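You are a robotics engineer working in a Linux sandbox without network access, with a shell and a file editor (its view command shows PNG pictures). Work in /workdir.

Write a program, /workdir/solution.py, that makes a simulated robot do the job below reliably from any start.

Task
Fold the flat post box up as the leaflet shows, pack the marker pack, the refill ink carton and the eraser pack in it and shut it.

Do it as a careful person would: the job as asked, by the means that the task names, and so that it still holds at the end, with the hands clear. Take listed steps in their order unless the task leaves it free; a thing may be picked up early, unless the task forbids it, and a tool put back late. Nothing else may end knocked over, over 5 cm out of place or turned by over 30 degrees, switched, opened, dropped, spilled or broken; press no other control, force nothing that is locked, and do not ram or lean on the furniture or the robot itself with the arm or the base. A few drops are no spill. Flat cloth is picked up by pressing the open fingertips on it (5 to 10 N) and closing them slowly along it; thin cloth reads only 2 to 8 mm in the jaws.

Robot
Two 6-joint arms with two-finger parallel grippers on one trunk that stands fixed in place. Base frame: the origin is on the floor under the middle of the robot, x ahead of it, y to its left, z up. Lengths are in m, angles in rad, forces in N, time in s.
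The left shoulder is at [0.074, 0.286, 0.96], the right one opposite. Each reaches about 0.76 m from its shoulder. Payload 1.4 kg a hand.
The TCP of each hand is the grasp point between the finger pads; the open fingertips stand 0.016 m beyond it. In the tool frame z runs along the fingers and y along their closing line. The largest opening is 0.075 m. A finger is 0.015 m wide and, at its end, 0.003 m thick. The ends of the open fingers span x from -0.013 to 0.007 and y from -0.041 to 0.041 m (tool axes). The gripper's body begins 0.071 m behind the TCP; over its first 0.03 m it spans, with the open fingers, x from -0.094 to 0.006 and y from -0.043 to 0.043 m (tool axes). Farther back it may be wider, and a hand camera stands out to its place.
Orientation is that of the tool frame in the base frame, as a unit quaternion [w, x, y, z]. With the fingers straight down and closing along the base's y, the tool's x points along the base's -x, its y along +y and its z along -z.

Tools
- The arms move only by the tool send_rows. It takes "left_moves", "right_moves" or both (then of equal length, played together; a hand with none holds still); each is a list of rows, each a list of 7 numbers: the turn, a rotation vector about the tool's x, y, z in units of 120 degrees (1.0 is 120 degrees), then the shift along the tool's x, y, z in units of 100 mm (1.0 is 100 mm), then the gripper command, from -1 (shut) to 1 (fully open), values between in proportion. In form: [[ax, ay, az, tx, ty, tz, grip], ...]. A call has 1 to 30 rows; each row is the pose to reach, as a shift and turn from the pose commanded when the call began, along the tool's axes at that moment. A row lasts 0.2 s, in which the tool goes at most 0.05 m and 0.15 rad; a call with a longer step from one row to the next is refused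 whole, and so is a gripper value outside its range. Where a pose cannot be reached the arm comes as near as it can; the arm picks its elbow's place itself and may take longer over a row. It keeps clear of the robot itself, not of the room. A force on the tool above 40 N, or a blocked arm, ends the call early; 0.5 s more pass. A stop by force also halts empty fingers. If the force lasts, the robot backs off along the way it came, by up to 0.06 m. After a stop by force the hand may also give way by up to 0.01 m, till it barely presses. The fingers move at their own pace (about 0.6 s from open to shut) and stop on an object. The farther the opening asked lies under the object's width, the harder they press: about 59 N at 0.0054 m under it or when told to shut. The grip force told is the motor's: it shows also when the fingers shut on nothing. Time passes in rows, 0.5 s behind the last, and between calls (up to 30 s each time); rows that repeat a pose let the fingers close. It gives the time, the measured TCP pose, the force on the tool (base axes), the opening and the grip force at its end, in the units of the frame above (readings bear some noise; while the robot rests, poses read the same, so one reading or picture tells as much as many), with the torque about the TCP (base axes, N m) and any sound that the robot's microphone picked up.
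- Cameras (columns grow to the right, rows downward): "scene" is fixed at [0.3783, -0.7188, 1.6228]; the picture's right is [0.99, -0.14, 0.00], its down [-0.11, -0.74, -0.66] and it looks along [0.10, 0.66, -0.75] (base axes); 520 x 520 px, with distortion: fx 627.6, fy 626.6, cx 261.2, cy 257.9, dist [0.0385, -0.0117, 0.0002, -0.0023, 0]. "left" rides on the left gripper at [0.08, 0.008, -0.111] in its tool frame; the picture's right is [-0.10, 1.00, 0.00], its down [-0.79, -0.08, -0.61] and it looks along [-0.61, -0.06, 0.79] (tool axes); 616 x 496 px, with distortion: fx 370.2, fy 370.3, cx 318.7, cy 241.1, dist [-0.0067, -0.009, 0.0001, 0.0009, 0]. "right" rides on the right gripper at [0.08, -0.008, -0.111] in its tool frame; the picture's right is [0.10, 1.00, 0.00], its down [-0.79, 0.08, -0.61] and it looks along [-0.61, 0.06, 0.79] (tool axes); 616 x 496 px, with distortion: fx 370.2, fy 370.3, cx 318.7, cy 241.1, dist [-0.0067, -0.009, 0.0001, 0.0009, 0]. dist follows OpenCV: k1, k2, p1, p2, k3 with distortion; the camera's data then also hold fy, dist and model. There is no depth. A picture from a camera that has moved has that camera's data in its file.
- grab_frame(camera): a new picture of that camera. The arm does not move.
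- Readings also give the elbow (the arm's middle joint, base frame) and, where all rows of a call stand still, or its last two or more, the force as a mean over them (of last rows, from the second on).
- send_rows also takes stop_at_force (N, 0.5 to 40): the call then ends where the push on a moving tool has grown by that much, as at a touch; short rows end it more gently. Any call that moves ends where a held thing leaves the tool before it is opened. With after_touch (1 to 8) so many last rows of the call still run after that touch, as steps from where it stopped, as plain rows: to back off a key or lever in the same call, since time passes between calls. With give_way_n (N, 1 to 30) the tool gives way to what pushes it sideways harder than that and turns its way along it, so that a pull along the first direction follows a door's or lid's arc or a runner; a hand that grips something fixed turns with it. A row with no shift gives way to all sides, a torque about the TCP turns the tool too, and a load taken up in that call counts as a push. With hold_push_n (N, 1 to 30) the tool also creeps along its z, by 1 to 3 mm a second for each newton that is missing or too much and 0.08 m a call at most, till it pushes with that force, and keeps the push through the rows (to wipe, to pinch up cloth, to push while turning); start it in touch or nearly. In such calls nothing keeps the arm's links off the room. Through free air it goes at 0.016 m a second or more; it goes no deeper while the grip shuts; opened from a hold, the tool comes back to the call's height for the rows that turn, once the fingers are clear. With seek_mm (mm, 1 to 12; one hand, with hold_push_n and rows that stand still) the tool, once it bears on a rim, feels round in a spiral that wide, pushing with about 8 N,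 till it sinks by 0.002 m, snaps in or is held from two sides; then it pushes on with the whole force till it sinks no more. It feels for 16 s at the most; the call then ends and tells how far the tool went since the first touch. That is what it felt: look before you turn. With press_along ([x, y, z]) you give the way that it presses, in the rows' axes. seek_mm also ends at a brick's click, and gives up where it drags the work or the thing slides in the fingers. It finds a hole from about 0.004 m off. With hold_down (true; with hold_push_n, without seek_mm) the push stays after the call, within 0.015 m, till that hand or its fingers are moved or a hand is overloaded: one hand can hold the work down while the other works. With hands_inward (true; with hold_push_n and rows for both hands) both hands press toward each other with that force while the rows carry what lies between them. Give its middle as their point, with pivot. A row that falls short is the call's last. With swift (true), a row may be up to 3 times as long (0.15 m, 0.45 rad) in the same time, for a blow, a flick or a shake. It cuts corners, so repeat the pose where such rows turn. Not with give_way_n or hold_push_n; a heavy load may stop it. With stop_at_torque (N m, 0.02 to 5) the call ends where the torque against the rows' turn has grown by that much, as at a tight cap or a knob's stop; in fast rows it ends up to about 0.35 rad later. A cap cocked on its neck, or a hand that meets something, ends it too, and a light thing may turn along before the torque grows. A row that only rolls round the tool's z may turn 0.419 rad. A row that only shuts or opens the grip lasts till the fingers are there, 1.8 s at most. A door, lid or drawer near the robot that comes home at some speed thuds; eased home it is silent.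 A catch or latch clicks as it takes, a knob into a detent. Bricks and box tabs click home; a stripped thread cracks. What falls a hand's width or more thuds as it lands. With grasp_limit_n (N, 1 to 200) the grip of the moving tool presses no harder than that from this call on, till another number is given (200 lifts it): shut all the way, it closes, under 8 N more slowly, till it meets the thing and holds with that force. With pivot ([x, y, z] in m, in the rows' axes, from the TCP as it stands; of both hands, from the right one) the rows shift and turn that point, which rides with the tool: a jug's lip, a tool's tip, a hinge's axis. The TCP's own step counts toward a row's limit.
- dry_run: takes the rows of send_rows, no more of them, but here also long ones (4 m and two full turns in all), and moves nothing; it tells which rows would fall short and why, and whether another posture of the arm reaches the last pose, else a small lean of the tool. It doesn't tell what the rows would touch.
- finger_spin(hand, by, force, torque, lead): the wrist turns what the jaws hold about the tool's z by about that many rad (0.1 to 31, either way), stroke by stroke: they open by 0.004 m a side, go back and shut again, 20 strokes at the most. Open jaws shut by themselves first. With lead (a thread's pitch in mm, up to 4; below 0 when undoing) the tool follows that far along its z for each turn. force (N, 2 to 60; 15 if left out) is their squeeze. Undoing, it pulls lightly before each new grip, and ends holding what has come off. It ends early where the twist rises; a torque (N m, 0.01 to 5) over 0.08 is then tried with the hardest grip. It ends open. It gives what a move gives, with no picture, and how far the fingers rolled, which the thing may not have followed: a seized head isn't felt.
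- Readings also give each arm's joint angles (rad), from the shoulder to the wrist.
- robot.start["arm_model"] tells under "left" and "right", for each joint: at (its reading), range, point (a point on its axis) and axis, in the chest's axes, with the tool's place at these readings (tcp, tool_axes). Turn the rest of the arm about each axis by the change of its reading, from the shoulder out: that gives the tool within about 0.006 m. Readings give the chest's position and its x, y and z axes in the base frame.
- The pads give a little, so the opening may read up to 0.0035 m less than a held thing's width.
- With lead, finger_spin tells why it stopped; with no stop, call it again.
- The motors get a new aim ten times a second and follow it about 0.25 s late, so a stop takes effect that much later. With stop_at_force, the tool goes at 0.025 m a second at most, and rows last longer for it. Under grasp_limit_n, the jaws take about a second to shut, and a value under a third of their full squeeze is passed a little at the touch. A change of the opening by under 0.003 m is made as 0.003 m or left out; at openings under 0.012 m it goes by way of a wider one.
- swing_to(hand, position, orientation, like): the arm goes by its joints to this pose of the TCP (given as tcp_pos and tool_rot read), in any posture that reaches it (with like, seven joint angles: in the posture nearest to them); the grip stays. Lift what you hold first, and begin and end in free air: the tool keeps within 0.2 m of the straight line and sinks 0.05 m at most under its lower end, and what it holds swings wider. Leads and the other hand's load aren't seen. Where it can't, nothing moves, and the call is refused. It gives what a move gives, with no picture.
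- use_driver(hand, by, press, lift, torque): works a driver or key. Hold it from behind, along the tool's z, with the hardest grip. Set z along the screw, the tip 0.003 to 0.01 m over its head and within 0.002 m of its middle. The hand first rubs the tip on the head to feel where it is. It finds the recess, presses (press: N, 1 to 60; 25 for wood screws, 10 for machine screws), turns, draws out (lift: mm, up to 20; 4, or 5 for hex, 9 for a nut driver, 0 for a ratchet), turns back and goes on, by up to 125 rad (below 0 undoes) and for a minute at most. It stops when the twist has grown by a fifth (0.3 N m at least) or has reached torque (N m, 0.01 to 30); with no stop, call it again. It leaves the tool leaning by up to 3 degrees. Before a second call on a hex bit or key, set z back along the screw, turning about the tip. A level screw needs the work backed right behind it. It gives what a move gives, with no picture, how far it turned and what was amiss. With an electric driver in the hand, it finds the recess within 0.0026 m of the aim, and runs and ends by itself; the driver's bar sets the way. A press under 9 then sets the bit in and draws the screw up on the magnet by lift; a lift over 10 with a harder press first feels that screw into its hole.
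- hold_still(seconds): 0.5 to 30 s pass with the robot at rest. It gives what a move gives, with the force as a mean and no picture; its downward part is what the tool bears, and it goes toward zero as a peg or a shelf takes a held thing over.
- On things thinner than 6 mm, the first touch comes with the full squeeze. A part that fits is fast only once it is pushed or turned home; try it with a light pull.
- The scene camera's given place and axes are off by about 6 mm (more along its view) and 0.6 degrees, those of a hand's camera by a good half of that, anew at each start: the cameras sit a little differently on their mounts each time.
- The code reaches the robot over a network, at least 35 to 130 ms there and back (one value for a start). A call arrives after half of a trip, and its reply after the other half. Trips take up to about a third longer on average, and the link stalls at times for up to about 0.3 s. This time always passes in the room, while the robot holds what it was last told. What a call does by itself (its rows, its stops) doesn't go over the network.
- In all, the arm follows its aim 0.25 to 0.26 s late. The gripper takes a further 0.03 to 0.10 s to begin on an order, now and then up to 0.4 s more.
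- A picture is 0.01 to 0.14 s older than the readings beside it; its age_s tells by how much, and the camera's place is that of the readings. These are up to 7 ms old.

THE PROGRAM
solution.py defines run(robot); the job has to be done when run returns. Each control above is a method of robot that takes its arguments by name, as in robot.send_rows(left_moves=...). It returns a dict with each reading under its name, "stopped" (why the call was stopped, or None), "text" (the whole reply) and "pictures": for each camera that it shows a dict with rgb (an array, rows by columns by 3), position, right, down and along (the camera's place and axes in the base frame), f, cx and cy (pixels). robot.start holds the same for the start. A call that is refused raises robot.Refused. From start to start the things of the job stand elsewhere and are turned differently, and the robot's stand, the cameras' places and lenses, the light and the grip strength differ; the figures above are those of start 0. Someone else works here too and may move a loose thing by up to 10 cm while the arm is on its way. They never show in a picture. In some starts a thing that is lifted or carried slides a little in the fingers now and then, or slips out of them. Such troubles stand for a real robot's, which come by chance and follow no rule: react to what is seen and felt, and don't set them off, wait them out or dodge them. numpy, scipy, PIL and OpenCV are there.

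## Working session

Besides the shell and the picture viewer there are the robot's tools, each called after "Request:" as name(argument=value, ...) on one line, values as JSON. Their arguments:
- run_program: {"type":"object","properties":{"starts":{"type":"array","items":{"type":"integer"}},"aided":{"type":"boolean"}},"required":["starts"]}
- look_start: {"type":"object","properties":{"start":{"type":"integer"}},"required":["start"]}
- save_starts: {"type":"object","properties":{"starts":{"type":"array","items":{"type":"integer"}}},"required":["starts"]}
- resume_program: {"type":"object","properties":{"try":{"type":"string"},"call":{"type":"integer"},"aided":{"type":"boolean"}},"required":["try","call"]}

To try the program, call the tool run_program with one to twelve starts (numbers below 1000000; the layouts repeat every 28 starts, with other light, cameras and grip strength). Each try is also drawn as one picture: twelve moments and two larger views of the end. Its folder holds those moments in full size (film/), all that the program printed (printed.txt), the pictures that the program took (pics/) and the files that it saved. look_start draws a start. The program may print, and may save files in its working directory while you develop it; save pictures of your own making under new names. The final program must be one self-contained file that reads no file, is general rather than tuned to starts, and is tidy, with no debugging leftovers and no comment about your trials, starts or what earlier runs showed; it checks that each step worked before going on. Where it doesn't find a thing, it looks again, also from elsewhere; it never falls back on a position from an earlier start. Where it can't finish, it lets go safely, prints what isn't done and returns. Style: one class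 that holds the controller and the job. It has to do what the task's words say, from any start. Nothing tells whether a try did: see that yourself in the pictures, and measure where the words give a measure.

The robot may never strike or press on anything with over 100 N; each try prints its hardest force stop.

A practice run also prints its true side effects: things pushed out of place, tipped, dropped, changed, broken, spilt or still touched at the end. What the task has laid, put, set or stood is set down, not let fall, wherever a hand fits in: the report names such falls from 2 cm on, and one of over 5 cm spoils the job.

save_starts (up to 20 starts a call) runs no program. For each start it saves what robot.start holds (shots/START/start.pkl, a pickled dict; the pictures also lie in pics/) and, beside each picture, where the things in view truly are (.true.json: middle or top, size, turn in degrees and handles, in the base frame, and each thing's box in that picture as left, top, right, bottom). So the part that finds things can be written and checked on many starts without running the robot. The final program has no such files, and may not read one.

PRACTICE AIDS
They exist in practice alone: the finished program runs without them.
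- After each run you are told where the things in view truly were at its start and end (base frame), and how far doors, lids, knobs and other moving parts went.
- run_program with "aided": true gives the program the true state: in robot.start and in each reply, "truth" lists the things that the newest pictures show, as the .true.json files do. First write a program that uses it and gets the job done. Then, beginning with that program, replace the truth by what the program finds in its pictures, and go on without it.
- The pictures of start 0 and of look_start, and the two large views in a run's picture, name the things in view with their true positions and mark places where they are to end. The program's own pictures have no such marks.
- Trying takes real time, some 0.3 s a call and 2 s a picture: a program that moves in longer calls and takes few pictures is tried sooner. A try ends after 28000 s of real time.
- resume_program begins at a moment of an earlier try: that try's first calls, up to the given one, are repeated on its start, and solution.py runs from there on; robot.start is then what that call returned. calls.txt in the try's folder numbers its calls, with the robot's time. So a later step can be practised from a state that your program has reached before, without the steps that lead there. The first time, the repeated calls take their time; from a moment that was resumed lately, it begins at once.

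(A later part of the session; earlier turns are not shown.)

```bash
cd /workdir && cat src/b_control.py
```

```text
# Parts of the estimated state. Each arm has six joint offsets, a shift of its base (2), a shift
# of its tool (3) and the sag of its wrist; the scene camera has a shift and a turn.
PLACE, FOLDS = slice(0, 3), slice(3, 17)
ERRORS = {"scene": slice(17, 23), "left": slice(23, 35), "right": slice(35, 47)}
# Places to which the box may be moved, as steps in x, y and heading from where it lies.
STEP, MOST_STEPS = np.array([25, 25, 12]), np.array([12, 16, 16])
ARMS_APART = np.array([-3, 8])  # least gap between the arms as they are and as they are commanded
# How far a detour takes the first joint, the middle ones and the last toward their parked angles.
DETOURS = [(0, 0, 0), (0, 1, 0), (0.4, 0, 0), (0.3, 0.5, 0), (0.5, 0.5, 1), (1, 0, 0)]
VERTICAL, LEVEL = np.array([(0, 0, 1, 0, 0, 0), (1, 1, 0, 0, 0, 0)])
MATCH = 0.4  # the box counts as seen if this share of its edges is found
ARM_DOUBT = [0.7, 1, 1, 3, 3, 3, 7, 5, 1.5, 1.5, 1.5, 1]


class BoxPacker:
    """The controller and the job."""

    def __init__(self, robot):
        self.robot, self.reading = robot, robot.start
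        self.state = np.zeros(47)
        self.state[[ERRORS[hand].stop - 1 for hand in SIDE]] = 1.8
        self.doubt = np.diag(np.r_[[8, 8, 2], [0.3] * 14, [7] * 3, [0.7] * 3, ARM_DOUBT * 2] ** 2)
        self.sent, self.joints, self.effort, self.lag, self.extra, self.settled = ({} for _ in range(6))
        for hand in SIDE:
            self.effort[hand] = np.r_[OPEN, np.zeros(6)]
            self.rebase(hand)
            self.settled[hand] = 4
        self.mount = {h: inv(self.sent[h]) @ told_pose(robot.start["pictures"][h]) for h in SIDE}
        self.mount_error = {hand: np.zeros(3) for hand in SIDE}
        self.mount_shifts = {hand: [] for hand in SIDE}
        self.ground = np.full((*MAP_SIZE, 3), 500.0)
        self.tray, self.goods, self.packed, self.missed = None, {}, set(), set()
        self.picture, self.guesses = None, ()
        self.helper, self.hold, self.load, self.clicks = None, None, (), 0

    # ------------------------------------------------------------ what is known

    @property
    def box(self):
        return on_table(*self.state[PLACE])

    def angle(self, hinge):
        return self.state[FOLDS][HINGES.index(hinge)]

    def panel(self, name):
        return panel_poses(self.state[FOLDS])[NAMES.index(name)]

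    def forget(self, index, value, spread):
        self.doubt[index], self.doubt[:, index] = 0, 0
        self.state[index], self.doubt[index, index] = value, spread ** 2

    def expect(self, hinge, angle=None, spread=15.0):
        """Notes what an action should have done to a hinge."""
        self.forget(FOLDS.start + HINGES.index(hinge), self.angle(hinge) if angle is None else angle,
                    spread)

    def expect_folds(self, spread, **angles):
        """An angle may come with a spread of its own."""
        for hinge, angle in angles.items():
            self.expect(hinge, *np.r_[angle, spread][:2])

    def expect_place(self, spread=8.0, place=None):
        """Notes that the box may have moved."""
        for i, value in enumerate(self.state[PLACE].copy() if place is None else place):
            self.forget(i, value, spread if i < 2 else spread / 2.5)

    def read_joints(self, hand):
        return np.delete(self.reading[hand + "_joint angles"], 2)

    def opening(self, hand):
        return self.reading[hand + "_gripper_width"] * 1000

    def joint_error(self, hand, q, errors):
        T, J = forward(hand, q)
        weight = np.r_[-UP, np.cross(T[:3, :3] @ [-30, 0, -110], -UP)] @ J / 400
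        return np.radians(errors[:6] + errors[11] * weight * [0, 0, 0, 1, 1, 0])

    def true_pose(self, hand, q, errors=None):
        """Where the tool really is when the motors read q."""
        errors = self.state[ERRORS[hand]] if errors is None else errors
        T = forward(hand, q + self.joint_error(hand, q, errors))[0]
        return pose(p=(*errors[6:8], 0)) @ T @ pose(p=errors[8:11])

    def motor_angles(self, hand, T):
        errors = self.state[ERRORS[hand]]
        q = solve(hand, pose(p=(*-errors[6:8], 0)) @ T @ pose(p=-errors[8:11]))[0]
        return q - self.joint_error(hand, q, errors)

    def tool(self, hand):
        """Measured pose of the tool in the box frame."""
        return inv(self.box) @ self.true_pose(hand, self.read_joints(hand))

    # ------------------------------------------------------------ moving

    def rebase(self, hand):
        """The robot has taken the pose at which it stopped for its command."""
        self.joints[hand], self.lag[hand], self.extra[hand] = self.read_joints(hand), np.zeros(6), np.zeros(6)
        self.sent[hand], self.settled[hand] = forward(hand, self.joints[hand])[0], 0
        self.effort[hand] = np.r_[self.effort[hand][0], np.zeros(6)]

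    def settle(self, hand):
        """Learns from where a free arm has come to rest what its command and its friction are."""
        q, lead = self.read_joints(hand), self.lag[hand] * DEAD_BAND - DROOP
        self.settled[hand] = 1 if np.abs(q - self.joints[hand]).max() > 0.05 else self.settled[hand] + 1
        self.sent[hand] = blend(self.sent[hand], forward(hand, q + lead)[0], 1 / min(self.settled[hand], 4))
        self.lag[hand] = np.clip((solve(hand, self.sent[hand])[0] + DROOP - q) / DEAD_BAND, -1, 1)
        self.joints[hand], self.extra[hand] = q, np.zeros(6)

    def send(self, steps):
        """One call of rows, from lists of (commanded pose, joint angles, effort)."""
        rows = {}
        for hand, todo in steps.items():
            changes = [(inv(self.sent[hand]) @ T, effort[0]) for T, _, effort in todo]
            rows[hand + "_moves"] = [np.r_[turn_of(T) / 120, T[:3, 3] / 100, np.clip(2 * opening / OPEN - 1, -1, 1)].tolist()
                                     for T, opening in changes]
        try:
            self.reading = self.robot.send_rows(**rows)
        except self.robot.Refused as refusal:
            self.log("REFUSED", str(refusal)[:150])
            for hand in steps:
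                self.joints[hand] = self.read_joints(hand)
            return False
        self.clicks += str(self.reading.get("heard")).count("click")
        short = re.search(r"out of reach\D*(\d+)", self.reading["text"])
        for hand in SIDE:
            if self.reading["stopped"] and not short:
                self.rebase(hand)
            elif hand in steps and (not short or int(short[1]) > 1):
                self.sent[hand], self.joints[hand], self.effort[hand] = steps[hand][int(short[1]) - 2 if short else -1]
        return not (short or self.reading["stopped"])

    def limit_grip(self, hand, force=200):
        row = [0] * 6 + [min(2 * self.effort[hand][0] / OPEN - 1, 1)]
        self.reading = self.robot.send_rows(**{hand + "_moves": [row]}, grasp_limit_n=force)

    def play(self, tracks, tries=4):
        """Sends lists of (joint angles, effort), leading the soft joints by what friction and the
        wanted force take. Returns whether the robot got through them."""
        steps, origins = {hand: [] for hand in tracks}, []
        for i in range(min(map(len, tracks.values()))):
            goals, parts = {}, 1
            for hand, track in tracks.items():
                q, effort = track[i]
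                self.lag[hand] = np.clip(self.lag[hand] + (q - self.joints[hand]) / 0.004, -1, 1)
                lead = self.lag[hand] * DEAD_BAND - DROOP + effort[1:] @ forward(hand, q)[1] / STIFFNESS
                lead += self.extra[hand] * min(np.linalg.norm(effort[1:4]) / 3.5, 1)
                self.joints[hand], self.effort[hand] = q, effort
                before = steps[hand][-1][0] if steps[hand] else self.sent[hand]
                goals[hand] = before, forward(hand, np.clip(q + lead, LOWEST, HIGHEST))[0]
                change = inv(before) @ goals[hand][1]
                parts = max(parts, np.linalg.norm(change[:3, 3]) / 48, np.linalg.norm(turn_of(change)) / 8.3)
            origins += [i] * int(np.ceil(parts))
            for hand, (before, goal) in goals.items():
                steps[hand] += [(blend(before, goal, f), self.joints[hand], self.effort[hand])
                                for f in np.linspace(0, 1, int(np.ceil(parts)) + 1)[1:]]
        for i in range(0, len(origins), 30):
            if not self.send({hand: todo[i:i + 30] for hand, todo in steps.items()}):
                # Neither a panel that gives way between the fingers nor a holding hand that is blocked is a reason to stop.
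                row = re.search(rf"row (\d+) (.*left the tool|.{self.helper} hand.*blocked)", self.reading["text"])
                return bool(row and tries) and self.play(
                    {hand: track[origins[i + int(row[1]) - 1]:] for hand, track in tracks.items()}, tries - 1)
        return True

    def move(self, paths, step=12.0, frame=None):
        """Takes hands through waypoints in straight lines; the frame is the box's unless given."""
        frame = self.box if frame is None else frame
        now = {hand: (self.true_pose(hand, self.joints[hand]), self.effort[hand]) for hand in paths}
        tracks = {hand: [] for hand in paths}
        for i in range(max(map(len, paths.values()))):
            goals, parts = {}, 1
            for hand, path in paths.items():
                T, effort = path[min(i, len(path) - 1)]
                goals[hand] = frame @ T, np.r_[effort[0], (effort[1:].reshape(2, 3) @ frame[:3, :3].T).ravel()]
                change, more = inv(now[hand][0]) @ goals[hand][0], goals[hand][1] - now[hand][1]
                parts = max(parts, np.linalg.norm(change[:3, 3]) / step, np.linalg.norm(more[1:4]) * 3 / step,
                            np.linalg.norm(turn_of(change)) / min(6, step / 2), abs(more[0]) / 20)
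            for hand, (T, effort) in goals.items():
                start, before = now[hand]
                tracks[hand] += [(self.motor_angles(hand, blend(start, T, f)), before + (effort - before) * f)
                                 for f in np.linspace(0, 1, int(np.ceil(parts)) + 1)[1:]]
            now = goals
        return self.play(tracks)

    def insist(self, hand, times=1, most=75.0, axes=1):
        """Leads an arm that pushes and is held back by as much more as it lacks on these axes, up to a limit."""
        q = self.joints[hand]
        J = forward(hand, q)[1]
        for _ in range(times):
            lack = axes * (J @ (q - self.read_joints(hand)))
            if np.linalg.norm(lack[:3]) < 3:
                break
            extra = self.extra[hand] + np.linalg.solve(J, lack)
            self.extra[hand] = extra * min(1, most / np.linalg.norm(J[:3] @ extra))
            if not self.play({hand: [(q, self.effort[hand])]}):
                return False
        return True

    def room(self, points):
        """Distances from the table's front edge, from anything on it or the robot's stand, and from tall things."""
        cell = np.clip((points[..., :2] - MAP_CORNER) / CELL + 0.5, 0, np.array(MAP_SIZE) - 1).astype(int)
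        return np.moveaxis(self.ground[cell[..., 0], cell[..., 1]], -1, 0)

    def clearance(self, balls):
        """Distance from the table and what stands about."""
        radius, height = balls[..., 3], balls[..., 2] - TABLE
        _, low, tall = self.room(balls)
        table = height + np.where(np.arange(radius.shape[-1]) < 2 * len(FINGER_BALLS), 100, 10)
        return (np.min([table, tall + height / 5, np.hypot(low, np.maximum(height - 25, 0))], 0) - radius).min(-1)

    def box_balls(self, box):
        rows = EDGES[::4]
        poses = box @ panel_poses(self.state[FOLDS])[rows[:, 0].astype(int)]
        return np.einsum("nij,nj->ni", poses, np.c_[rows[:, 1:3], np.ones((len(rows), 2))])

    def raised(self, hand, T, height):
        """The pose at that height, pointing outward as far as the wrist needs it."""
        axis = np.cross(unit(np.r_[from_base(hand, T[:, 3]), 0]), UP)
        poses = np.array([pose(rot(axis, tilt) @ T[:3, :3], (*T[:2, 3], height)) for tilt in range(0, 70, 10)])
        return poses[np.argmax(np.minimum(solve(hand, poses)[1], min(0.15, solve(hand, T)[1])))]

    def route(self, hand, goal, opening):
        """Poses that lead to the goal, and by how much they come nearer to things than they should."""
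        start, other = self.true_pose(hand, self.joints[hand]), OTHER[hand]
        shift = np.r_[self.state[ERRORS[hand]][6:8], 0, 0]
        other_arm = np.vstack([arm_balls(other, self.true_pose(other, self.joints[other]), self.effort[other][0])[1],
                               arm_balls(other, self.sent[other], self.effort[other][0])[1] + shift + (0, 0, 0, 8)])
        box, best = self.box_balls(self.box), (None, np.inf)
        for detour, height in product(DETOURS, (0, 90, 140, 200, 270)):
            ends = [start, goal]
            if height:
                ends = [self.raised(hand, T, max(T[2, 3], TABLE + height)) for T in ends]
            stops = [solve(hand, T)[0] for T in ends]
            if any(detour):
                stops[1:1] = [q + (PARKED - q) * np.repeat(detour, (1, 4, 1)) for q in stops]
            poses = [blend(start, ends[0], f) for f in np.linspace(0, 1, int(ends[0][2, 3] - start[2, 3] + 69) // 35)]
            for a, b in zip(stops, stops[1:]):
                poses += [forward(hand, q)[0] for q in np.linspace(a, b, int(np.abs(b - a).max() / 0.1) + 2)[1:]]
            poses += [blend(ends[1], goal, f) for f in np.linspace(0, 1, int(ends[1][2, 3] - goal[2, 3]) // 35 + 2)[1:]]
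            margin, balls = arm_balls(hand, np.array(poses), opening)
            room = np.array([self.clearance(balls), off_body(balls - shift), gap(balls, other_arm) - 10, gap(balls, box),
                             margin * 300 + 15])
            lack = (np.minimum(room[:, [0, -1]].min(1), 15)[:, None] - room).max()
            if lack < best[1]:
                best = poses, lack
            if lack < 1:
                break
        return best

    def travel(self, hand, waypoint, frame=None):
        """Goes to a waypoint through free air. Returns whether the hand got there."""
        goal, opening = (self.box if frame is None else frame) @ waypoint[0], waypoint[1][0]
        before = self.effort[hand][0]
        poses, lack = self.route(hand, goal, max(opening, before))
        if lack > 5 and not self.hold and frame is not None and self.route(OTHER[hand], forward(OTHER[hand], PARKED)[0], OPEN)[1] < 5:
            self.park(OTHER[hand])
            poses, lack = self.route(hand, goal, max(opening, before))
        if lack > 15:
            self.log("NO WAY", hand, round(lack))
            return False
        poses[-1:] = [blend(poses[-2], goal, f) for f in (0.55, 0.85, 1)]
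        arrived = self.play({hand: [(self.motor_angles(hand, T), np.r_[opening if i else before, np.zeros(6)])
                                    for i, T in enumerate(poses[1:])]})
        self.settle(hand)
        return arrived

    def park(self, hand):
        if np.abs(self.joints[hand] - PARKED).max() > 0.15:
            self.travel(hand, (forward(hand, PARKED)[0], [OPEN]), np.eye(4))

    def set_jaws(self, hand, *openings):
        self.play({hand: [(self.joints[hand], np.r_[opening, self.effort[hand][1:]]) for opening in np.repeat(openings, 2)]})
```

```bash
cd /workdir && cat src/c_vision.py
```

```text
    # ------------------------------------------------------------ seeing the box

    def grab(self, camera):
        picture = dict(self.robot.grab_frame(camera=camera)["pictures"][camera], camera=camera)
        if camera in SIDE:
            picture["joints"] = solve(camera, told_pose(picture) @ inv(self.mount[camera]))[0]
            picture["opening"] = self.opening(camera)
            if picture["opening"] > 25 and len(self.mount_shifts[camera]) < 7 and not len(self.load):
                self.mount_shifts[camera].append(self.measure_mount(picture))
                self.mount_error[camera] = np.median(self.mount_shifts[camera], 0)
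        return dict(picture, shown=self.unhidden(picture, self.camera_pose(picture)))

    def camera_pose(self, picture, errors=None):
        camera = picture["camera"]
        errors = self.state[ERRORS[camera]] if errors is None else errors
        if camera not in SIDE:
            return told_pose(picture) @ pose(rot(errors[3:]), errors[:3])
        return (self.true_pose(camera, picture["joints"], errors) @ pose(p=self.mount_error[camera])
                @ self.mount[camera])

    def measure_mount(self, picture):
        """How far a hand's camera sits off its told place, from the outline of the fingers."""
        points, along = [], []
        for s in (-1, 1):
            for a, b, count in zip(FINGER, FINGER[1:], (10, 5, 2, 10, 8)):
                points += list((np.linspace(a, b, count + 2)[1:-1] + V * picture["opening"] / 2) * [1, s, 1])
                along += [unit(b - a) * [s, 1, s]] * count
        points, mount, shift = np.array(points), self.mount[picture["camera"]], np.zeros(3)
        red = cv2.GaussianBlur(picture["rgb"][..., 0].astype("f4"), (0, 0), 0.7)
        for reach in (24, 16, 10, 6, 4, 3, 2):
            pixels, normals = edge_normals(picture, mount, points - shift, np.array(along))
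            offsets = np.arange(-reach - 1, reach + 1.01, 0.25)
            profile = sample(red, pixels[:, None] + offsets[:, None] * normals[:, None])
            found = pixels + normals * offsets[4:-4][(profile[:, 8:] - profile[:, :-8]).argmax(1), None]
            shift = least_squares(lambda d: dot(project(picture, mount, points - d) - found, normals),
                                  shift, loss="soft_l1", f_scale=reach / 6).x
        return shift

    def unhidden(self, picture, camera):
        """Mask of the pixels that the arms don't cover."""
        mask = np.ones(picture["rgb"].shape[:2], "u1")
        for hand in SIDE:
            if hand == picture["camera"]:
                mount = pose(p=self.mount_error[hand]) @ self.mount[hand]
                finger = np.vstack([(-60, 0, -60), FINGER, (TOE, 25, -56), (-40, 25, -60)]) + V * picture["opening"] / 2
                body = [(-1, -62, -61), (-1, 62, -61), (-1, 62, -120), (-1, -62, -120)]
                for outline in (finger, finger * [1, -1, 1], body, *self.load):
                    cv2.fillPoly(mask, [project(picture, mount, outline).astype("i4")], 0)
                continue
            balls = arm_balls(hand, self.box @ self.tool(hand), self.opening(hand))[1]
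            balls = np.vstack([balls, np.linspace(balls[-3], 2 * balls[-1] - balls[-3], 7)])  # down the upper arm
            for ball, pixel in zip(balls, project(picture, camera, balls[:, :3])):
                if np.abs(pixel).max() < 1500:
                    radius = 1.1 * ball[3] * picture["f"] / max(apply(inv(camera), ball[:3])[2], 20)
                    cv2.circle(mask, (int(pixel[0]), int(pixel[1])), int(radius), 0, -1)
        return cv2.erode(mask, np.ones((7, 7), "u1"))

    def features(self, picture, camera):
        """Per pixel: brightness, two tints, likeness to the card, and whether it is unhidden."""
        r, g, b = cv2.split(cv2.GaussianBlur(picture["rgb"].astype("f4"), (0, 0), 0.7))
        mask = picture["shown"].astype("f4")
        layers = np.dstack([g, (g - r) / (g + r + 30), (b - g) / (b + g + 30), mask])
        poses = self.box @ panel_poses(self.state[FOLDS])[EDGES[:, 0].astype(int)]
        faces = np.einsum("nij,nj->ni", poses[:, :3], np.c_[EDGES[:, 1:3] - 20 * EDGES[:, 3:5], np.ones((len(EDGES), 2))])
        seen = sample(layers, project(picture, camera, faces)[None])[0]
        seen = seen[(seen[:, 3] > 0.99) & (seen[:, 0] > 25) & (seen[:, 0] < 245)]
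        if len(seen) < 20:
            return None
        card = np.median(seen[seen[:, 1] >= np.percentile(seen[:, 1], 30)], 0)
        layers = (layers[..., :3] - card[:3]) / [card[0], 0.17, 0.33]
        like = np.exp(-0.5 * (layers[..., 1] / 0.2) ** 2 - 0.5 * (layers[..., 2] / 0.25) ** 2)
        like *= np.clip((layers[..., 0] + 0.7) / 0.2, 0, 1)
        return np.dstack([layers, like, mask]).astype("f4")

    def rough_fit(self, picture, camera, features):
        """Searches the place of the box, then hinge after hinge, as far as they are in doubt."""
        shrink = 2 if picture["camera"] in SIDE else 1
        small = cv2.resize(features, None, fx=1 / shrink, fy=1 / shrink, interpolation=cv2.INTER_AREA)
        grid = np.dstack(np.meshgrid(np.arange(small.shape[1]), np.arange(small.shape[0])))
        votes = []
        for angle in np.arange(16) * np.pi / 8:
            normal = np.array([np.cos(angle), np.sin(angle)])
            strength = edge_strength(sample(small, grid - normal), sample(small, grid + normal))
            strength = np.minimum(strength / 0.25, 1) ** 2 * sample(small[..., 3], grid - 2 * normal)
            strength = np.mean([sample(strength.astype("f4"), grid + k * normal[::-1] * [1, -1])
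                                for k in (-4, -2, 0, 2, 4)], 0)
            votes.append(cv2.blur(cv2.dilate(strength, np.ones((3, 3), "u1")), (3, 3)) - 0.25 * small[..., 4])
        votes = np.pad(votes, ((0, 0), (1, 1), (1, 1)))

        def score(points, along, outward):
            pixels = project(picture, camera, points)
            normals = (project(picture, camera, points + along) - pixels)[..., ::-1] * [1, -1]
            normals *= np.sign(dot(project(picture, camera, points + outward) - pixels, normals))[..., None]
            way = np.round(np.arctan2(normals[..., 1], normals[..., 0]) * 8 / np.pi).astype(int) % 16
            cell = np.clip((pixels + 0.5) // shrink + 1, 0, np.array(votes.shape[:0:-1]) - 1).astype(int)
            return votes[way, cell[..., 1], cell[..., 0]].sum(-1)

        def known_cuts():
            *edges, panel = visible_cuts(on_table(*guess[PLACE]) @ panel_poses(guess[FOLDS]), camera[:3, 3])
            return [values[~CARRIED[panel][:, unsure].any(1)] for values in edges]

        guess, spread = self.state[:FOLDS.stop].copy(), np.sqrt(np.diag(self.doubt))
        unsure = spread[FOLDS] > 4
        if spread[:2].max() > 3:
            points, along, outward = known_cuts()
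            steps = np.arange(-2.5 * spread[0], 2.5 * spread[0] + 1, max(2.5, spread[0] / 8))
            shifts = np.array([(x, y, 0) for x in steps for y in steps])
            best, start = -np.inf, guess[PLACE].copy()
            for turn in np.arange(-2.5 * spread[2], 2.5 * spread[2] + 0.5, max(1.3, spread[2] / 6)):
                T = about(self.box[:3, 3], UP, turn)
                total = 2 * score(apply(T, points[::2]) + shifts[:, None], along[::2] @ T[:3, :3].T, outward[::2] @ T[:3, :3].T)
                total -= dot(shifts, shifts) / spread[0] ** 2 + (turn / spread[2]) ** 2
                if total.max() > best:
                    best, guess[PLACE] = total.max(), start + shifts[total.argmax()] + UP * turn
        for k in np.flatnonzero(unsure):
            i, unsure[k] = FOLDS.start + k, False
            angles = self.state[i] + np.arange(-3 * spread[i], 3 * spread[i] + 1, 1.5 if CARRIED[:, k].sum() > 3 else 2.5)
            totals = []
            for guess[i] in angles:
                totals.append(score(*known_cuts()) - 0.3 * ((guess[i] - self.state[i]) / spread[i]) ** 2)
            guess[i] = angles[np.argmax(totals)]
        return guess

    def fit(self, picture):
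        """Updates the state from the cut edges in a picture. Returns how well each point on them matches."""
        start, errors = self.camera_pose(picture), ERRORS[picture["camera"]]
        features = self.features(picture, start)
        if features is None:
            return np.zeros(1)
        # The fit works on the box's state and a small motion of the camera.
        link = np.vstack([np.eye(FOLDS.stop, len(self.state)), np.zeros((6, len(self.state)))])
        for i, nudge in enumerate(np.eye(errors.stop - errors.start) * 0.1):
            change = inv(start) @ self.camera_pose(picture, self.state[errors] + nudge)
            link[-6:, errors.start + i] = np.r_[change[:3, 3], turn_of(change)] / 0.1
        noise = np.r_[[1e-4] * FOLDS.stop, np.array([0.5] * 3 + [0.02] * 3) * (1 if "joints" in picture else 0.02)]
        prior = link @ self.doubt @ link.T + np.diag(noise)
        stiffness = np.linalg.inv(prior)
        delta = np.r_[self.rough_fit(picture, start, features) - self.state[:FOLDS.stop], np.zeros(6)]
        for width in (20, 12, 7, 4, 2.5, 1.5, 1, 1)[0 if np.trace(prior[-3:, -3:]) > 4 else 3:]:
            now, camera = self.state[:FOLDS.stop] + delta[:-6], start @ pose(rot(delta[-3:]), delta[-6:-3])
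            poses = on_table(*now[PLACE]) @ panel_poses(now[FOLDS])
            edges = visible_cuts(poses, camera[:3, 3])
            shown = sample(features[..., 4], project(picture, camera, edges[0])[None])[0] > 0.99
            if shown.sum() < 30:
                return np.zeros(1)
            points, along, outward, panel = (values[shown] for values in edges)
            pixels, normals = edge_normals(picture, camera, points, along)
            normals *= np.sign(dot(project(picture, camera, points + outward) - pixels, normals))[:, None]
            offsets = np.arange(-2 * width - 5, 2 * width + 5.01, 0.5)
            profile = np.mean([sample(features, project(picture, camera, points + k * along)[:, None]
                                      + offsets[:, None] * normals[:, None]) for k in (-1.5, 0, 1.5)], 0)
            strength = edge_strength(profile[:, 3:-7], profile[:, 7:-3])
            peaks = (strength[:, 1:-1] >= strength[:, :-2]) & (strength[:, 1:-1] > strength[:, 2:])
            peaks = peaks * np.minimum(strength[:, 1:-1] / 0.15, 1) ** 2 * profile[:, :-12, 3]
            slope = np.stack([dot(project(picture, camera, points + 0.1 * e) - pixels, normals) / 0.1
                              for e in np.eye(3)], 1)
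            pivots = [(poses[0, :3, 3], UP)]
            pivots += [(apply(T, PANELS[h][1]), T[:3, :3] @ PANELS[h][2]) for h, T in zip(HINGES, poses[1:])]
            pivots += [(camera[:3, 3], -axis) for axis in camera[:3, :3].T]
            turns = np.radians([dot(slope, np.cross(axis, points - origin)) for origin, axis in pivots]).T
            J = np.c_[slope[:, :2], turns[:, 0], turns[:, 1:-3] * CARRIED[panel], -slope @ camera[:3, :3], turns[:, -3:]]
            variance = width ** 2 + 0.3 * dot(slope, slope)
            change = np.zeros_like(delta)
            for _ in range(4):
                weights = peaks * np.exp(-0.5 * (offsets[6:-6] - (J @ change)[:, None]) ** 2 / variance[:, None])
                misses = weights @ offsets[6:-6] / (weights.sum(1) + 1e-9)
                match = weights.sum(1) / (weights.sum(1) + 0.15)
                share = np.bincount(panel, match, len(NAMES)) / (np.bincount(panel, None, len(NAMES)) + 2)
                pull = J.T * (match * (share[panel] > 0.3) / variance / 4)
                change = np.linalg.solve(pull @ J + stiffness, pull @ misses - stiffness @ delta)
            delta += change
        if match.mean() < MATCH:
            return np.zeros(1)
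        gain = self.doubt @ link.T @ stiffness
        self.state += gain @ delta
        self.doubt -= gain @ (prior - np.linalg.inv(pull @ J + stiffness)) @ gain.T
        self.doubt = (self.doubt + self.doubt.T) / 2
        return match

    def look(self, camera, *guesses, earlier=()):
        """Fits the box to a new picture, from whichever guess at its hinges suits that and the earlier ones
        best, and searches farther round if none suits well. Returns the share of the edges found, or 0."""
        self.picture = self.grab(camera)
        pictures, before = [self.picture, *earlier], (self.state, self.doubt)

        def attempt(guess, order, moved=False):
            self.state, self.doubt = map(np.copy, before)
            self.expect_folds(13, **guess)
            if moved:
                self.expect_place(42)
            matches = {i: self.fit(pictures[i]) for i in order}
            score = sum((match - MATCH).sum() for match in matches.values())
            score = (0.6 * score - 8 if moved else score) - 1.5 * (guess in guesses[1:])
            return score, matches[0].mean(), guess, self.state, self.doubt

        best = max(starmap(attempt, product(guesses or [{}], permutations(range(len(pictures))))), key=itemgetter(0))
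        if best[1] < 0.6:
            best = max(best, attempt(best[2], [0], True), key=itemgetter(0))
        _, match, _, self.state, self.doubt = best
        self.match = match
        return match

    def top_view(self, pictures):
        """Colours of the map's cells, each from the scene picture in which the arms are farthest from
        it or else from a hand's, and whether they are seen at all."""
        views, rooms = [], []
        for picture in pictures:
            pixels = project(picture, self.camera_pose(picture), MAP)
            views.append(sample(cv2.GaussianBlur(picture["rgb"].astype("f4"), (0, 0), 1.0), pixels))
            room = sample(np.pad(distance_transform_edt(picture["shown"])[4:-4, 4:-4], 4).astype("f4"), pixels)
            rooms.append(np.minimum(room, 9.5) if picture["camera"] in SIDE else room)
        return np.choose(np.argmax(rooms, 0)[..., None], views), np.max(rooms, 0) > 9

    def find_blank(self, pictures):
        """Lays the blank either way round on its patch of colour, and fits it to the edges in the last
        three pictures. Returns whether it fits."""
        evidence, outlines = sum(map(self.card_seen, pictures)), [panel[3] for panel in PANELS.values()]
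        first, before = best_place(evidence, outlines, range(-180, 180, 4)), (self.state, self.doubt)
        for place in (first, best_place(evidence, outlines, first[2] + np.arange(160, 201, 4))):
            self.state, self.doubt = map(np.copy, before)
            self.expect_place(14, place)
            if sum((self.fit(picture) - MATCH).sum() for picture in pictures[-3:]) > 150:
                return True
        self.state, self.doubt = before
        return False

    def map_table(self, view, shown, seen):
        """Finds the table's front edge and the tray; whatever else is not bare wood may be tall."""
        r, g, b = cv2.split(view)
        blank = stamp([panel[3] for panel in PANELS.values()], self.state[PLACE]) > 0
        warmth = (r - b) / (r + b + 10)
        warm = (warmth > np.median(warmth[blank & seen]) - 0.1) & (r > 0.3 * np.median(r[blank & seen]))
        edge = MAP[..., 0] - MAP[np.argmax((warm & seen).sum(1) > 0.6 * seen.sum(1) + 10), 0, 0]
        felt = ~warm & (edge > 0) & (g > 1.15 * r) & (g < np.median(g[blank & seen]))
        evidence = shown * (felt + 2 * sum(painted(view, name) for name in GOODS) - 0.5 * warm)
        self.tray = best_place(evidence, [rectangle(*TRAY)], range(0, 180, 5))
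        tray = distance_from(stamp([rectangle(*TRAY)], self.tray) > 0)
        other = binary_fill_holes(seen & ~warm & ~blank & (edge > 40) & (tray > 40))
        tall = distance_from(binary_opening(other, iterations=4))
        self.ground = np.dstack([edge, np.min([tray, tall, MAP[..., 0] - PLATFORM[:, 0].sum()], 0), tall])

    def survey(self):
        """Looks at the table with the arms in several postures, and finds the blank and the free room."""
        scenes = []
        for swings in ((-0.85, -0.3, 0.3), (0.5, -0.55), (-1.1, 0.0)):
            for swing in swings:
                for hand in SIDE:
                    self.travel(hand, (forward(hand, np.r_[swing, PARKED[1:]])[0], [OPEN]), np.eye(4))
                scenes.append(self.grab("scene"))
            pictures = scenes + [self.grab(hand) for hand in SIDE]
            if self.find_blank(pictures):
                return self.map_table(*self.top_view(pictures), self.top_view(scenes)[1])
        raise RuntimeError("could not find the flat box")

    def lying(self, places):
        """Frames under goods that lie at these places: on the tray, or else on the card or the table."""
        T = on_table(*np.transpose(places))
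        on_tray = (np.abs(apply(inv(on_table(*self.tray)), T[..., :3, 3])) < np.array(TRAY) / 2 + 15).all(-1)
        T[..., 2, 3] += TRAY[2] if on_tray.mean() > 0.5 else CARD
        return T

    def spot(self, name, picture):
        """Fits one of the goods to the pixels that look like it. Returns whether it was seen."""
        camera, evidence = self.camera_pose(picture), likeness(picture, name)
        edge, _, tall = self.room(MAP)
        paint = sample((evidence > 0.9).astype("f4"), project(picture, camera, MAP + 18 * UP))
        heat = cv2.GaussianBlur(paint * (edge > 0) * (tall > 0), (0, 0), 5)
        if heat.max() < 0.07:
            return False
        place = np.r_[MAP[np.unravel_index(heat.argmax(), MAP_SIZE)][:2], 0]
        for reach, turn, count in ((GOODS[name][0] / 4, 90, 19), (12, 15, 7), (6, 7, 7), (3, 3, 7), (1.5, 1.5, 7)):
            steps = np.linspace(-reach, reach, 7)
            places = place + np.array(list(product(steps, steps, np.linspace(-turn, turn, count))))
            corners = np.einsum("nij,kj->nki", self.lying(places)[:, :3], np.c_[CORNERS * GOODS[name], np.ones(8)])
            total, _ = coverage(evidence, project(picture, camera, corners))
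            place = places[total.argmax()]
        visible, area = coverage(picture["shown"], project(picture, camera, corners[[total.argmax()]]))
        if total.max() < 0.24 * max(visible[0], area[0] / 2):
            return False
        self.goods[name] = place
        return True

    def peer(self, hand, point):
        """Brings a hand's camera over a point on the table."""
        out = from_base(hand, point)
        T = pose(stance(bearing(out)), (*point[:2] - out + unit(out) * np.clip(np.hypot(*out) - 70, 240, 430), 0))
        self.park(OTHER[hand])
        self.travel(hand, (self.raised(hand, T, TABLE + 190), [OPEN]), np.eye(4))

    def refind(self, *guesses):
        """Looks for the box with the arms out of the way, and then from above."""
        self.hands_off()
        for hand in SIDE:
            self.park(hand)
        self.expect_place()
        guesses = guesses or ({}, *self.guesses)
        seen = [self.picture] if self.look("scene", *guesses) else []
        for i, hand in enumerate(sorted(SIDE, key=lambda hand: -SIDE[hand] * self.box[1, 3])):
            self.peer(hand, self.box[:3, 3])
            if any(guesses):
                self.expect_place()
            if self.look(hand, *guesses, earlier=seen[i:] * any(guesses)):
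                return
        if not seen:
            raise RuntimeError("lost sight of the box")

    def inspect(self, hand, panel, *guesses):
        """Looks at what a step has made of a panel's hinges; from elsewhere too if that stays in doubt."""
        hinges, self.guesses = CARRIED[NAMES.index(panel)], list(filter(None, guesses))
        self.expect_place()
        for camera in (hand, "scene"):
            if self.look(camera, *guesses) > 0.55 and hinges @ self.doubt[FOLDS, FOLDS] @ hinges < 36:
                return
        self.refind(*guesses)

    def seek(self, name):
        """Looks for one of the goods over the tray, round the box and all over the table."""
        for point in (self.goods.get(name, self.tray), self.box[:3, 3], self.tray):
            for hand in sorted(SIDE, key=lambda hand: -SIDE[hand] * point[1]):
                self.peer(hand, point)
                if self.spot(name, self.grab(hand)) or self.spot(name, self.grab("scene")):
                    return
        raise RuntimeError("could not find the " + name)

    def card_seen(self, picture):
        """Where the map shows card (1) or something else (-1). Card is warm in colour like the table, but less red."""
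        view, seen = self.top_view([picture])
        r, g, b = cv2.split(view)
        warm, green = seen & (r > 1.08 * b + 4), (g - r) / (g + r + 10)
        if warm.sum() < 500:
            return np.zeros(MAP_SIZE)
        return 2 * warm * np.clip((green - np.percentile(green[warm], 30)) / 0.06, 0, 1) - seen

    def off_grasp(self, name, hand, grasp):
        """How far one of the goods sits off its planned pose between the jaws, along the tool's axes."""
        picture, camera = self.grab(hand), pose(p=self.mount_error[hand]) @ self.mount[hand]
        shifts = np.array(list(product(range(-24, 25, 2), [0], range(-14, 7, 2)))) @ grasp[:3, :3].T
        corners = apply(grasp, CORNERS * GOODS[name]) + shifts[:, None]
        total, area = coverage(likeness(picture, name), project(picture, camera, corners))
        return shifts[total.argmax()] * (total.max() > 0.3 * area[total.argmax()])
```

```bash
cd /workdir && cat src/c_zplan.py src/e_pack.py
```

```text
    # ------------------------------------------------------------ choosing how and where

    def ease(self, hand, poses, forces, opening):
        """Room to the joints' limits and to things for tool poses, and the balls of the arm as it
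        is and as it is commanded."""
        errors = self.state[ERRORS[hand]]
        poses, offsets = pose(p=(*-errors[6:8], 0)) @ poses, np.radians(errors[:6])
        margin, balls = arm_balls(hand, poses, opening, offsets)
        led_margin, led_balls = arm_balls(hand, led(hand, poses, forces, offsets), opening) if np.any(forces) else (margin, balls)
        room = np.minimum(300 * np.minimum(margin, led_margin) - 10, 0.45 * np.minimum(off_body(balls), off_body(led_balls)))
        balls = balls + (*errors[6:8], 0, 0)
        tips = balls[..., [0, len(FINGER_BALLS)], :]
        ground = np.where(tips[..., 2] < TABLE + 20, self.room(tips)[0], np.inf).min(-1)
        room = np.min([room, ground, self.clearance(balls), thrust(hand, poses[..., 3], forces)], 0)
        return room, np.array([balls, led_balls])

    def leeway(self, way, boxes):
        """How much room an arm has for its strokes, for each pose of the box."""
        room = 720 - np.linalg.norm(from_base(way.hand, boxes @ way.keys[0][0, :, 3]), axis=1)
        if way.holds:
            points = np.einsum("nij,kj->nki", boxes, [(*point, 1) for point in {hold.point for hold in way.holds}])
            room = np.minimum(room, np.minimum(firmness(OTHER[way.hand], points), self.room(points)[0] - 10).max(1))
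        for T, force, opening in zip(*way.keys):
            open_ = room > 0
            room[open_] = np.minimum(room[open_], self.ease(way.hand, boxes[open_] @ T, boxes[open_, :3, :3] @ force, opening)[0])
        return room

    def best_way(self, ways, place, spare=8):
        """The cheapest of the ways that can be done at that place, and a hold for the other hand.
        A hand that holds the blank already keeps its hold."""
        box, rated = on_table(*place), []
        for way in ways:
            if not self.hold or (way.hand != self.helper and self.hold.point in [hold.point for hold in way.holds]):
                ease, balls, push = self.rate(way, box)
                if ease > spare:
                    rated.append((way.cost - min(ease, 50) / 50, len(rated), way, balls.reshape(2, -1, 4), COUNTER * push))
        standing = self.box_balls(box)
        standing = standing[standing[:, 2] > TABLE + 10]
        for _, _, way, balls, push in sorted(rated):
            if not way.holds:
                return way, None
            holds = [self.hold] if self.hold else way.holds
            poses = box @ np.array([[pose(hold.R, hold.point + z * UP - TIP * hold.R[:, 2]) for z in (0, 70)] for hold in holds])
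            ease, helper = self.ease(OTHER[way.hand], poses, np.array([(-UP * hold.force - push, 0 * UP) for hold in holds]), 0)
            leeway = np.min([ease.min(1), self.room(poses[:, 0, :3, 3])[0] - 10, firmness(OTHER[way.hand], poses[:, 0, :3, 3]),
                             gap(helper[0, :, 0], standing) + [0.3 * spare + 2 * hold.point[2] for hold in holds],
                             [hold.room for hold in holds]], 0)
            fit = leeway > spare
            apart = (gap(helper[:, fit, 0], balls[:, None]).T - ARMS_APART).min(1)
            leeway[fit] = np.minimum(leeway[fit], np.where(apart > 5, apart, -9))
            i = np.argmax(np.minimum(leeway, 45) - 40 * poses[:, 0, 2, 2] * (leeway > spare))
            if leeway[i] > spare and (not way.sequels or self.sequel(way, box)[1] > spare):
                return way, holds[i]
        return None, None

    def footing(self, boxes):
        """How far the box stays from the things on the table, and its base from the table's edge."""
        points = self.box_balls(np.eye(4))[::2]
        edge, low, _ = self.room(np.einsum("nij,kj->nki", boxes, points))
        return np.minimum(low.min(1), edge[:, (np.abs(points[:, :2]) < [64, 94]).all(1)].min(1) + 10)

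    def approach(self, hand, strokes, height=HOVER, blind=False, guesses=()):
        """Hovers over the start of the strokes and looks. Returns whether the hand got there and
        the box is where it was."""
        hover, place = shifted(next(iter(strokes.values()))[0], UP * height), self.state[PLACE].copy()
        if not (self.travel(hand, hover) and (self.look(hand, *guesses) or blind)) or np.abs(self.state[PLACE] - place).max() > 30:
            return False
        arrived = self.move({hand: [hover]}, step=6)
        self.settle(hand)
        return arrived

    def carry(self, way, places):
        """Slides the box through these places."""
        hand, strokes = way.hand, way.strokes
        self.park(OTHER[hand])
        if not self.approach(hand, strokes):
            return self.refind()
        T, effort = strokes["hold"][-1]
        T = pose(p=3 * UP * (effort[3] == 0)) @ T
        self.move({hand: strokes["hold"] + [(T, effort)] + [(inv(self.box) @ on_table(*place) @ T, effort) for place in places[1:]]}, 18)
        self.insist(hand, 2, 30, LEVEL)
        self.expect_place(6 - effort[3], places[-1])
        self.move({hand: strokes["release"]}, 18)
        if not self.look(hand):
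            self.refind()

    def prepare(self, ways, later=()):
        """Moves the box if it must, sets the helping hand on it and hovers with the working one."""
        sure, spare = False, 8
        for _ in range(12):
            way, hold = self.best_way(ways, self.state[PLACE], spare)
            if self.hold and not way:
                self.hands_off()
                continue
            if not way:
                spare = self.relocate(ways, later)
                continue
            self.log("way", way.name, way.hand, next(iter(way.strokes.values()))[0][0][:3, 2], *([np.array(hold.point[:2]), hold.R[:, 2]] if hold and not self.hold else []))
            if not self.hold:
                self.park(way.hand if hold else OTHER[way.hand])
            if hold and not self.hold and self.approach(OTHER[way.hand], holding(hold), 65, sure):
                self.helper, self.hold = OTHER[way.hand], hold
                if not self.move({self.helper: holding(hold)["hold"]}, PACE["hold"]):
                    self.let_go()
                    spare += 12
                    continue
                self.expect_place()
            if hold is self.hold and self.approach(way.hand, way.strokes, blind=sure):
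                return way
            self.refind()
            sure, spare = True, spare + 8 * sure
        raise RuntimeError("could not bring the box within reach")

    def work(self, hand, path, step=12.0):
        """Moves one hand while the other, if it holds the blank, leans against its push."""
        paths = {hand: path}
        if self.hold:
            T = inv(self.box) @ self.true_pose(self.helper, self.joints[self.helper])
            paths[self.helper] = [(T, aim(T[:3, :3], UP, self.hold.shut, -UP * self.hold.force - push[1:4] * [COUNTER, COUNTER, 0])[1])
                                  for _, push in path]
        return self.move(paths, step)

    def let_go(self):
        """Takes the helping hand off the blank."""
        if self.hold:
            path = holding(self.hold)["release"]
            self.move({self.helper: path}, 14, self.true_pose(self.helper, self.joints[self.helper]) @ inv(path[0][0]))
            self.helper = self.hold = None
            self.expect_place()

    def perform(self, hand, strokes):
        """Runs the strokes from the hover and leaves the hand in free air. Returns whether all went well."""
        through, gain = self.move({hand: [shifted(next(iter(strokes.values()))[0], 6 * UP)]}), 1.0
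        for key, path in strokes.items():
            if key in ("push", "rock", "prise"):
                path = [self.bearing_down(hand, waypoint, gain) for waypoint in path]
            through = through and (self.bend(hand, path, last=4) if key == "bend" else self.work(hand, path, PACE.get(key, 12)))
            # The jaws' motor bears half of a push on one finger, and tells it without the friction of the arm.
            felt = 2 * self.reading[hand + "_grip_force"]
            checks = {"grip": self.opening(hand) > 0.8, "push": felt > 1.2, "rock": felt > 1.2,
                      "prise": "bend" not in strokes or self.fingertips(hand)[2] < 70}
            through = through and checks.get(key, True)
            self.tell(key, hand, cam=hand)
            if not through:
                self.retreat(hand)
                break
            if key == "push":
                gain = np.clip(PRISE / felt, 0.78, 1.15)
        self.settle(hand)
        return through

    def fingertips(self, hand):
        return apply(self.tool(hand), TIP * UP)

    def retreat(self, hand, rise=60):
        """Stops pushing, lets go and rises from wherever the hand is."""
        here = self.tool(hand), self.effort[hand]
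        self.work(hand, [shifted(here, UP * height, max(self.opening(hand), 30)) for height in (1, 2, 4, rise)])

    def relocate(self, ways, later, away=False):
        """Moves the box to a place where one of the ways can be done, and the later ones too if
        possible, or else to a place from which it gets there with another grip. Returns the room to ask for there."""
        steps = np.indices(2 * MOST_STEPS + 1).reshape(3, -1).T - MOST_STEPS
        places = self.state[PLACE] + steps * STEP
        boxes, handles = on_table(*places.T), self.handles()
        footing, grips = self.footing(boxes), np.zeros((len(steps), len(handles)), "i1")
        for i, handle in enumerate(handles):
            free = (footing > min(footing[len(steps) // 2] - 3, 8)) & ((handle.name == "wall") | (steps[:, 2] == 0))
            grips[free, i] = np.clip(self.leeway(handle, boxes[free]), 0, 50)

        def room_from(start):
            """The room that each handle has on the straight way to each place."""
            cells = np.rint(np.linspace(start + 0 * steps, steps, 12)).astype(int) + MOST_STEPS
            return grips[np.ravel_multi_index(cells.T, 2 * MOST_STEPS + 1)].min(1)

        steps, places, boxes, footing = [values[(footing > 8) & grips.any(1)] for values in (steps, places, boxes, footing)]
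        room = room_from(0)
        direct = room.max(1)
        leeways = [np.array([self.leeway(way, boxes) for way in options]) for options in [ways, *later]]
        for spare in (16, 8, 3, 0):
            cost = np.linalg.norm(steps, axis=1) / 16 - np.interp(footing, (8, 16, 40), (-1.5, 0.4, 1)) + (direct < 12)
            cost += 3 * away * (np.abs(steps).max(1) < 3)
            for i, (options, leeway) in enumerate(zip([ways, *later], leeways)):
                costs = np.array([[way.cost] for way in options]) + 2 - np.minimum(leeway, 50) / 25
                cost += np.where(leeway > spare, costs, 2.5 if i else np.inf).min(0) * 0.7 ** i
            for n in range(min(150, np.isfinite(cost).sum())):
                best = cost.argmin()
                via = np.minimum(direct, room_from(steps[best]).max(1))
                stop = best if direct[best] >= 12 else np.minimum(via, footing).argmax()
                if via[stop] >= 12 and self.best_way(ways, places[best], spare)[0]:
                    handle = handles[np.argmax(np.where(room[stop] >= 12, room[stop] / 25 - [h.cost for h in handles], -9))]
                    self.log("carry to", places[stop].round(), handle.hand, spare, n, places[best].round() if stop != best else "")
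                    if steps[stop].any():
                        self.carry(handle, np.linspace(self.state[PLACE], places[stop], 12))
                    return min(spare / 2, spare - 3)
                cost += 0.5 * (np.abs(steps - steps[best]).max(1) < 3)
                cost[best] = np.inf
        raise RuntimeError("found no place where the arms reach the " + ways[0].name)

    def rate(self, way, box):
        """The room that a way has, the balls of the arm along it, and its hardest level push."""
        keys, forces, opening = way.keys
        forces = forces @ box[:3, :3].T
        ease, balls = self.ease(way.hand, box @ keys, forces, opening)
        return ease.min(), balls, forces[np.hypot(*forces.T[:2]).argmax()] * [1, 1, 0]

    def sequel(self, way, box):
        """The best of a way's sequels, and the room that it has."""
        T, effort = sum(way.strokes.values(), [])[-1]
        first = self.ease(way.hand, box @ T, box[:3, :3] @ effort[1:4], effort[0])[1]
        rooms = []
        for sequel in way.sequels:
            ease, balls, _ = self.rate(sequel, box)
            rooms.append(min(ease, 40, *gap(balls, first[:, None]).min(1) - ARMS_APART))
        best = np.argmax([room - sequel.cost * (room > 20) for room, sequel in zip(rooms, way.sequels)])
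        return way.sequels[best], rooms[best]

    def handles(self):
        """The ways to take hold of the box to slide it; only a grip on a wall can turn it too."""
        sides = [s for which, s in SIDE.items() if self.angle(which + " side") > 70 and self.chain("lid").sum() < 75]
        grips = grip_holds([(0, 91.5 * s, 25) for s in sides], 0) + grip_holds([(-58, 0, 28)], 0, 90) * (self.clicks >= 2)
        holds = {"wall": grips, "base": press_holds([(30, 0)], 8)[::7] * (len(sides) < 2 and self.clicks < 2)}
        return [way_of(name, hand, holding(hold), 3 * hold.R[2, 2] + 2 * (name == "base"))
                for hand, name in product(SIDE, holds) for hold in holds[name]]

    def hands_off(self):
        """The hands leave in the reverse order of their coming, so that neither is in the other's way."""
        if self.hold:
            self.park(OTHER[self.helper])
            self.let_go()

    def bend(self, hand, path, most=75.0, axes=1, step=8, last=2):
        """Follows a path against a stiff crease. Returns whether there was no stop."""
        return all(self.work(hand, [point], step) and self.insist(hand, last if point is path[-1] else 2 * point[1][1:].any(), most, axes)
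                   for point in path)

    def bearing_down(self, hand, waypoint, gain):
        """An arm that pushes away from its shoulder tends to rise, and one that pushes toward it to dig in."""
        T, effort = waypoint
        out = unit((T[:3, 3] - apply(inv(self.box), (60, 300 * SIDE[hand], 0)))[:2])
        push = gain * effort[1:3]
        return T, np.r_[effort[0], push, effort[3] - 0.48 * push @ out, gain * effort[4:]]


    # ------------------------------------------------------------ packing

    def best_pick(self, name, hand, pitch):
        """The strokes that pick one of the goods up with the least lean, and the room that they have."""
        frame, now, rated = self.lying(self.goods[name]), self.box @ self.tool(hand), []
        boxed = (np.abs(apply(inv(self.box), frame[:3, 3])[:2]) < (62, 92)).all()
        for heading, lean in product((0, 180), (0,) if boxed else (0, -8, 8, -16, 16)):
            strokes = picking(name, stance(heading, pitch, lean), 9 if boxed else 22)
            poses = frame @ [strokes[key][-1][0] for key in ("reach", "lift", "view")]
            room = 300 * solve(hand, poses, np.radians(self.state[ERRORS[hand]][:6]))[1].min() - 10
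            rated.append((min(room, 20) - abs(lean) / 2 + 3 * poses[0, :3, 0] @ now[:3, 0], room, strokes))
        return max(rated, key=itemgetter(0))[1:]

    def fetch(self, name):
        """Finds one of the goods and gets it within reach. Returns the room to pick it up, by hand and pitch."""
        for tries in range(4):
            self.seek(name)
            rooms = {(hand, pitch): self.best_pick(name, hand, pitch)[0] for hand, pitch in product(SIDE, (8, 22, 38))}
            point = self.lying(self.goods[name])[:3, 3]
            hand = "left" if point[1] > 0 else "right"
            out = from_base(hand, point)
            if max(rooms.values()) > 0 and (tries > 1 or np.hypot(*out) < (545 if name in self.missed else 615)):
                return rooms
            path, frame = drawing(name, np.hypot(*out)), pose(rot(UP, bearing(out)), point)
            self.log(self.n, "DRAW", hand, np.hypot(*out), max(rooms.values()))
            if 500 < np.hypot(*out) < 715 and self.travel(hand, path[0], frame):
                self.move({hand: path[1:]}, 8, frame)
                self.settle(hand)
        raise RuntimeError(f"the {name} lies out of reach")

    def pack_ways(self, name):
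        rooms = self.fetch(name)
        return [way_of(name, hand, placing(name, stance(heading, pitch)), pitch / 50)
                for (hand, pitch), heading in product(rooms, (90, -90)) if rooms[hand, pitch] >= min(12, max(rooms.values()))]

    def pick(self, name, hand, pitch):
        """Follows one of the goods till it lies right under the hand, and lifts it."""
        for _ in range(4):
            place = self.goods[name]
            room, strokes = self.best_pick(name, hand, pitch)
            if not (room > -8 and self.travel(hand, strokes["view"][0], self.lying(place)) and self.spot(name, self.grab(hand))):
                return False
            if np.hypot(*(self.goods[name] - place)[:2]) < 7:
                break
        strokes, frame = self.best_pick(name, hand, pitch)[1], self.lying(self.goods[name])
        if not self.move({hand: strokes["reach"]}, 8, frame):
            return False
        lack = (frame @ strokes["reach"][-1][0] - self.box @ self.tool(hand))[:3, 3]
        frame = pose(p=np.clip(lack, -8, 8)) @ frame
        self.move({hand: strokes["reach"][-1:]}, 8, frame)
        self.limit_grip(hand, GRIP_FORCE)
        self.tell("reach %s %s" % (lack, apply(inv(self.lying(self.goods[name])) @ self.box, self.fingertips(hand))), cam=None)
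        return self.move({hand: strokes["grip"] + strokes["lift"]}, 12, frame) and self.holds(name, hand)

    def holds(self, name, hand):
        return GOODS[name][2] - 6 < self.opening(hand) < GOODS[name][1] + 4

    def inside(self, name):
        """Whether one of the goods lies in the box and leaves room for the wings and the flap."""
        corners = apply(inv(self.box) @ self.lying(self.goods[name]), CORNERS * GOODS[name])
        return (np.abs(corners[:, :2] - (5, 0)) < (62, 84)).all()

    def pack(self, way):
        name, hand, strokes = way[:3]
        pitch = np.degrees(np.arccos(-strokes["lower"][0][0][2, 2]))
        if self.pick(name, hand, pitch):
            placed = self.put_in(name, hand, strokes, pitch)
        else:
            placed = False
            self.retreat(hand)
            self.missed.add(name)
        self.settle(hand)
        self.limit_grip(hand)
        if placed:
            self.refind()
            self.packed = {good for good in self.packed | {name} if not self.spot(good, self.picture) or self.inside(good)}

    def pack_goods(self):
        for name in [*GOODS] * 3:
            if name not in self.packed:
                self.hands_off()
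                self.repeat([name], self.pack_ways, self.pack, lambda good, _: good in self.packed)

    # ------------------------------------------------------------ the job

    def stand_clear(self):
        for hand in SIDE:
            if hand != self.helper and self.fingertips(hand)[2] < 55:
                self.retreat(hand)
        self.hands_off()
        for hand in [*SIDE] * 2:
            self.park(hand)

    def run(self):
        steps = {"finding the flat box": self.survey, "folding the walls": self.fold_walls,
                 "folding the lid's flap and wings": self.fold_lid, "checking the back ears": self.check_ears,
                 "packing the goods": self.pack_goods, "shutting the box": self.shut}
        try:
            for what in list(steps):
                steps[what]()
                del steps[what]
            print("The box is folded, packed and shut.")
        except (RuntimeError, self.robot.Refused) as trouble:
            print(f"Stopped: {trouble}. Not done: {', '.join(steps)}.")
        finally:
            self.stand_clear()


def run(robot):
    BoxPacker(robot).run()

    def put_in(self, name, hand, strokes, pitch):
        """Sets one of the goods down in the box, allowing for how it sits in the jaws. Returns whether it was still held."""
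        grasp = inv(aim(stance(0, pitch), GRIP_HEIGHT * UP, 0)[0])
        self.load = apply(grasp, CORNERS * np.add(GOODS[name], 10) - 5 * UP)[np.array(FACES)]
        for height in (40, 60, 50):
            if self.approach(hand, strokes, height):
                break
            self.look("scene")
        self.load = ()
        frame = self.box @ pose(p=-strokes["lower"][0][0][:3, :3] @ self.off_grasp(name, hand, grasp))
        self.log("off", (inv(self.box) @ frame)[:3, 3])
        held = self.holds(name, hand) and self.move({hand: strokes["lower"]}, 7, frame) and self.holds(name, hand)
        self.tell("lower", hand, cam=None)
        self.move({hand: strokes["release"]}, 9, frame)
        return held
```

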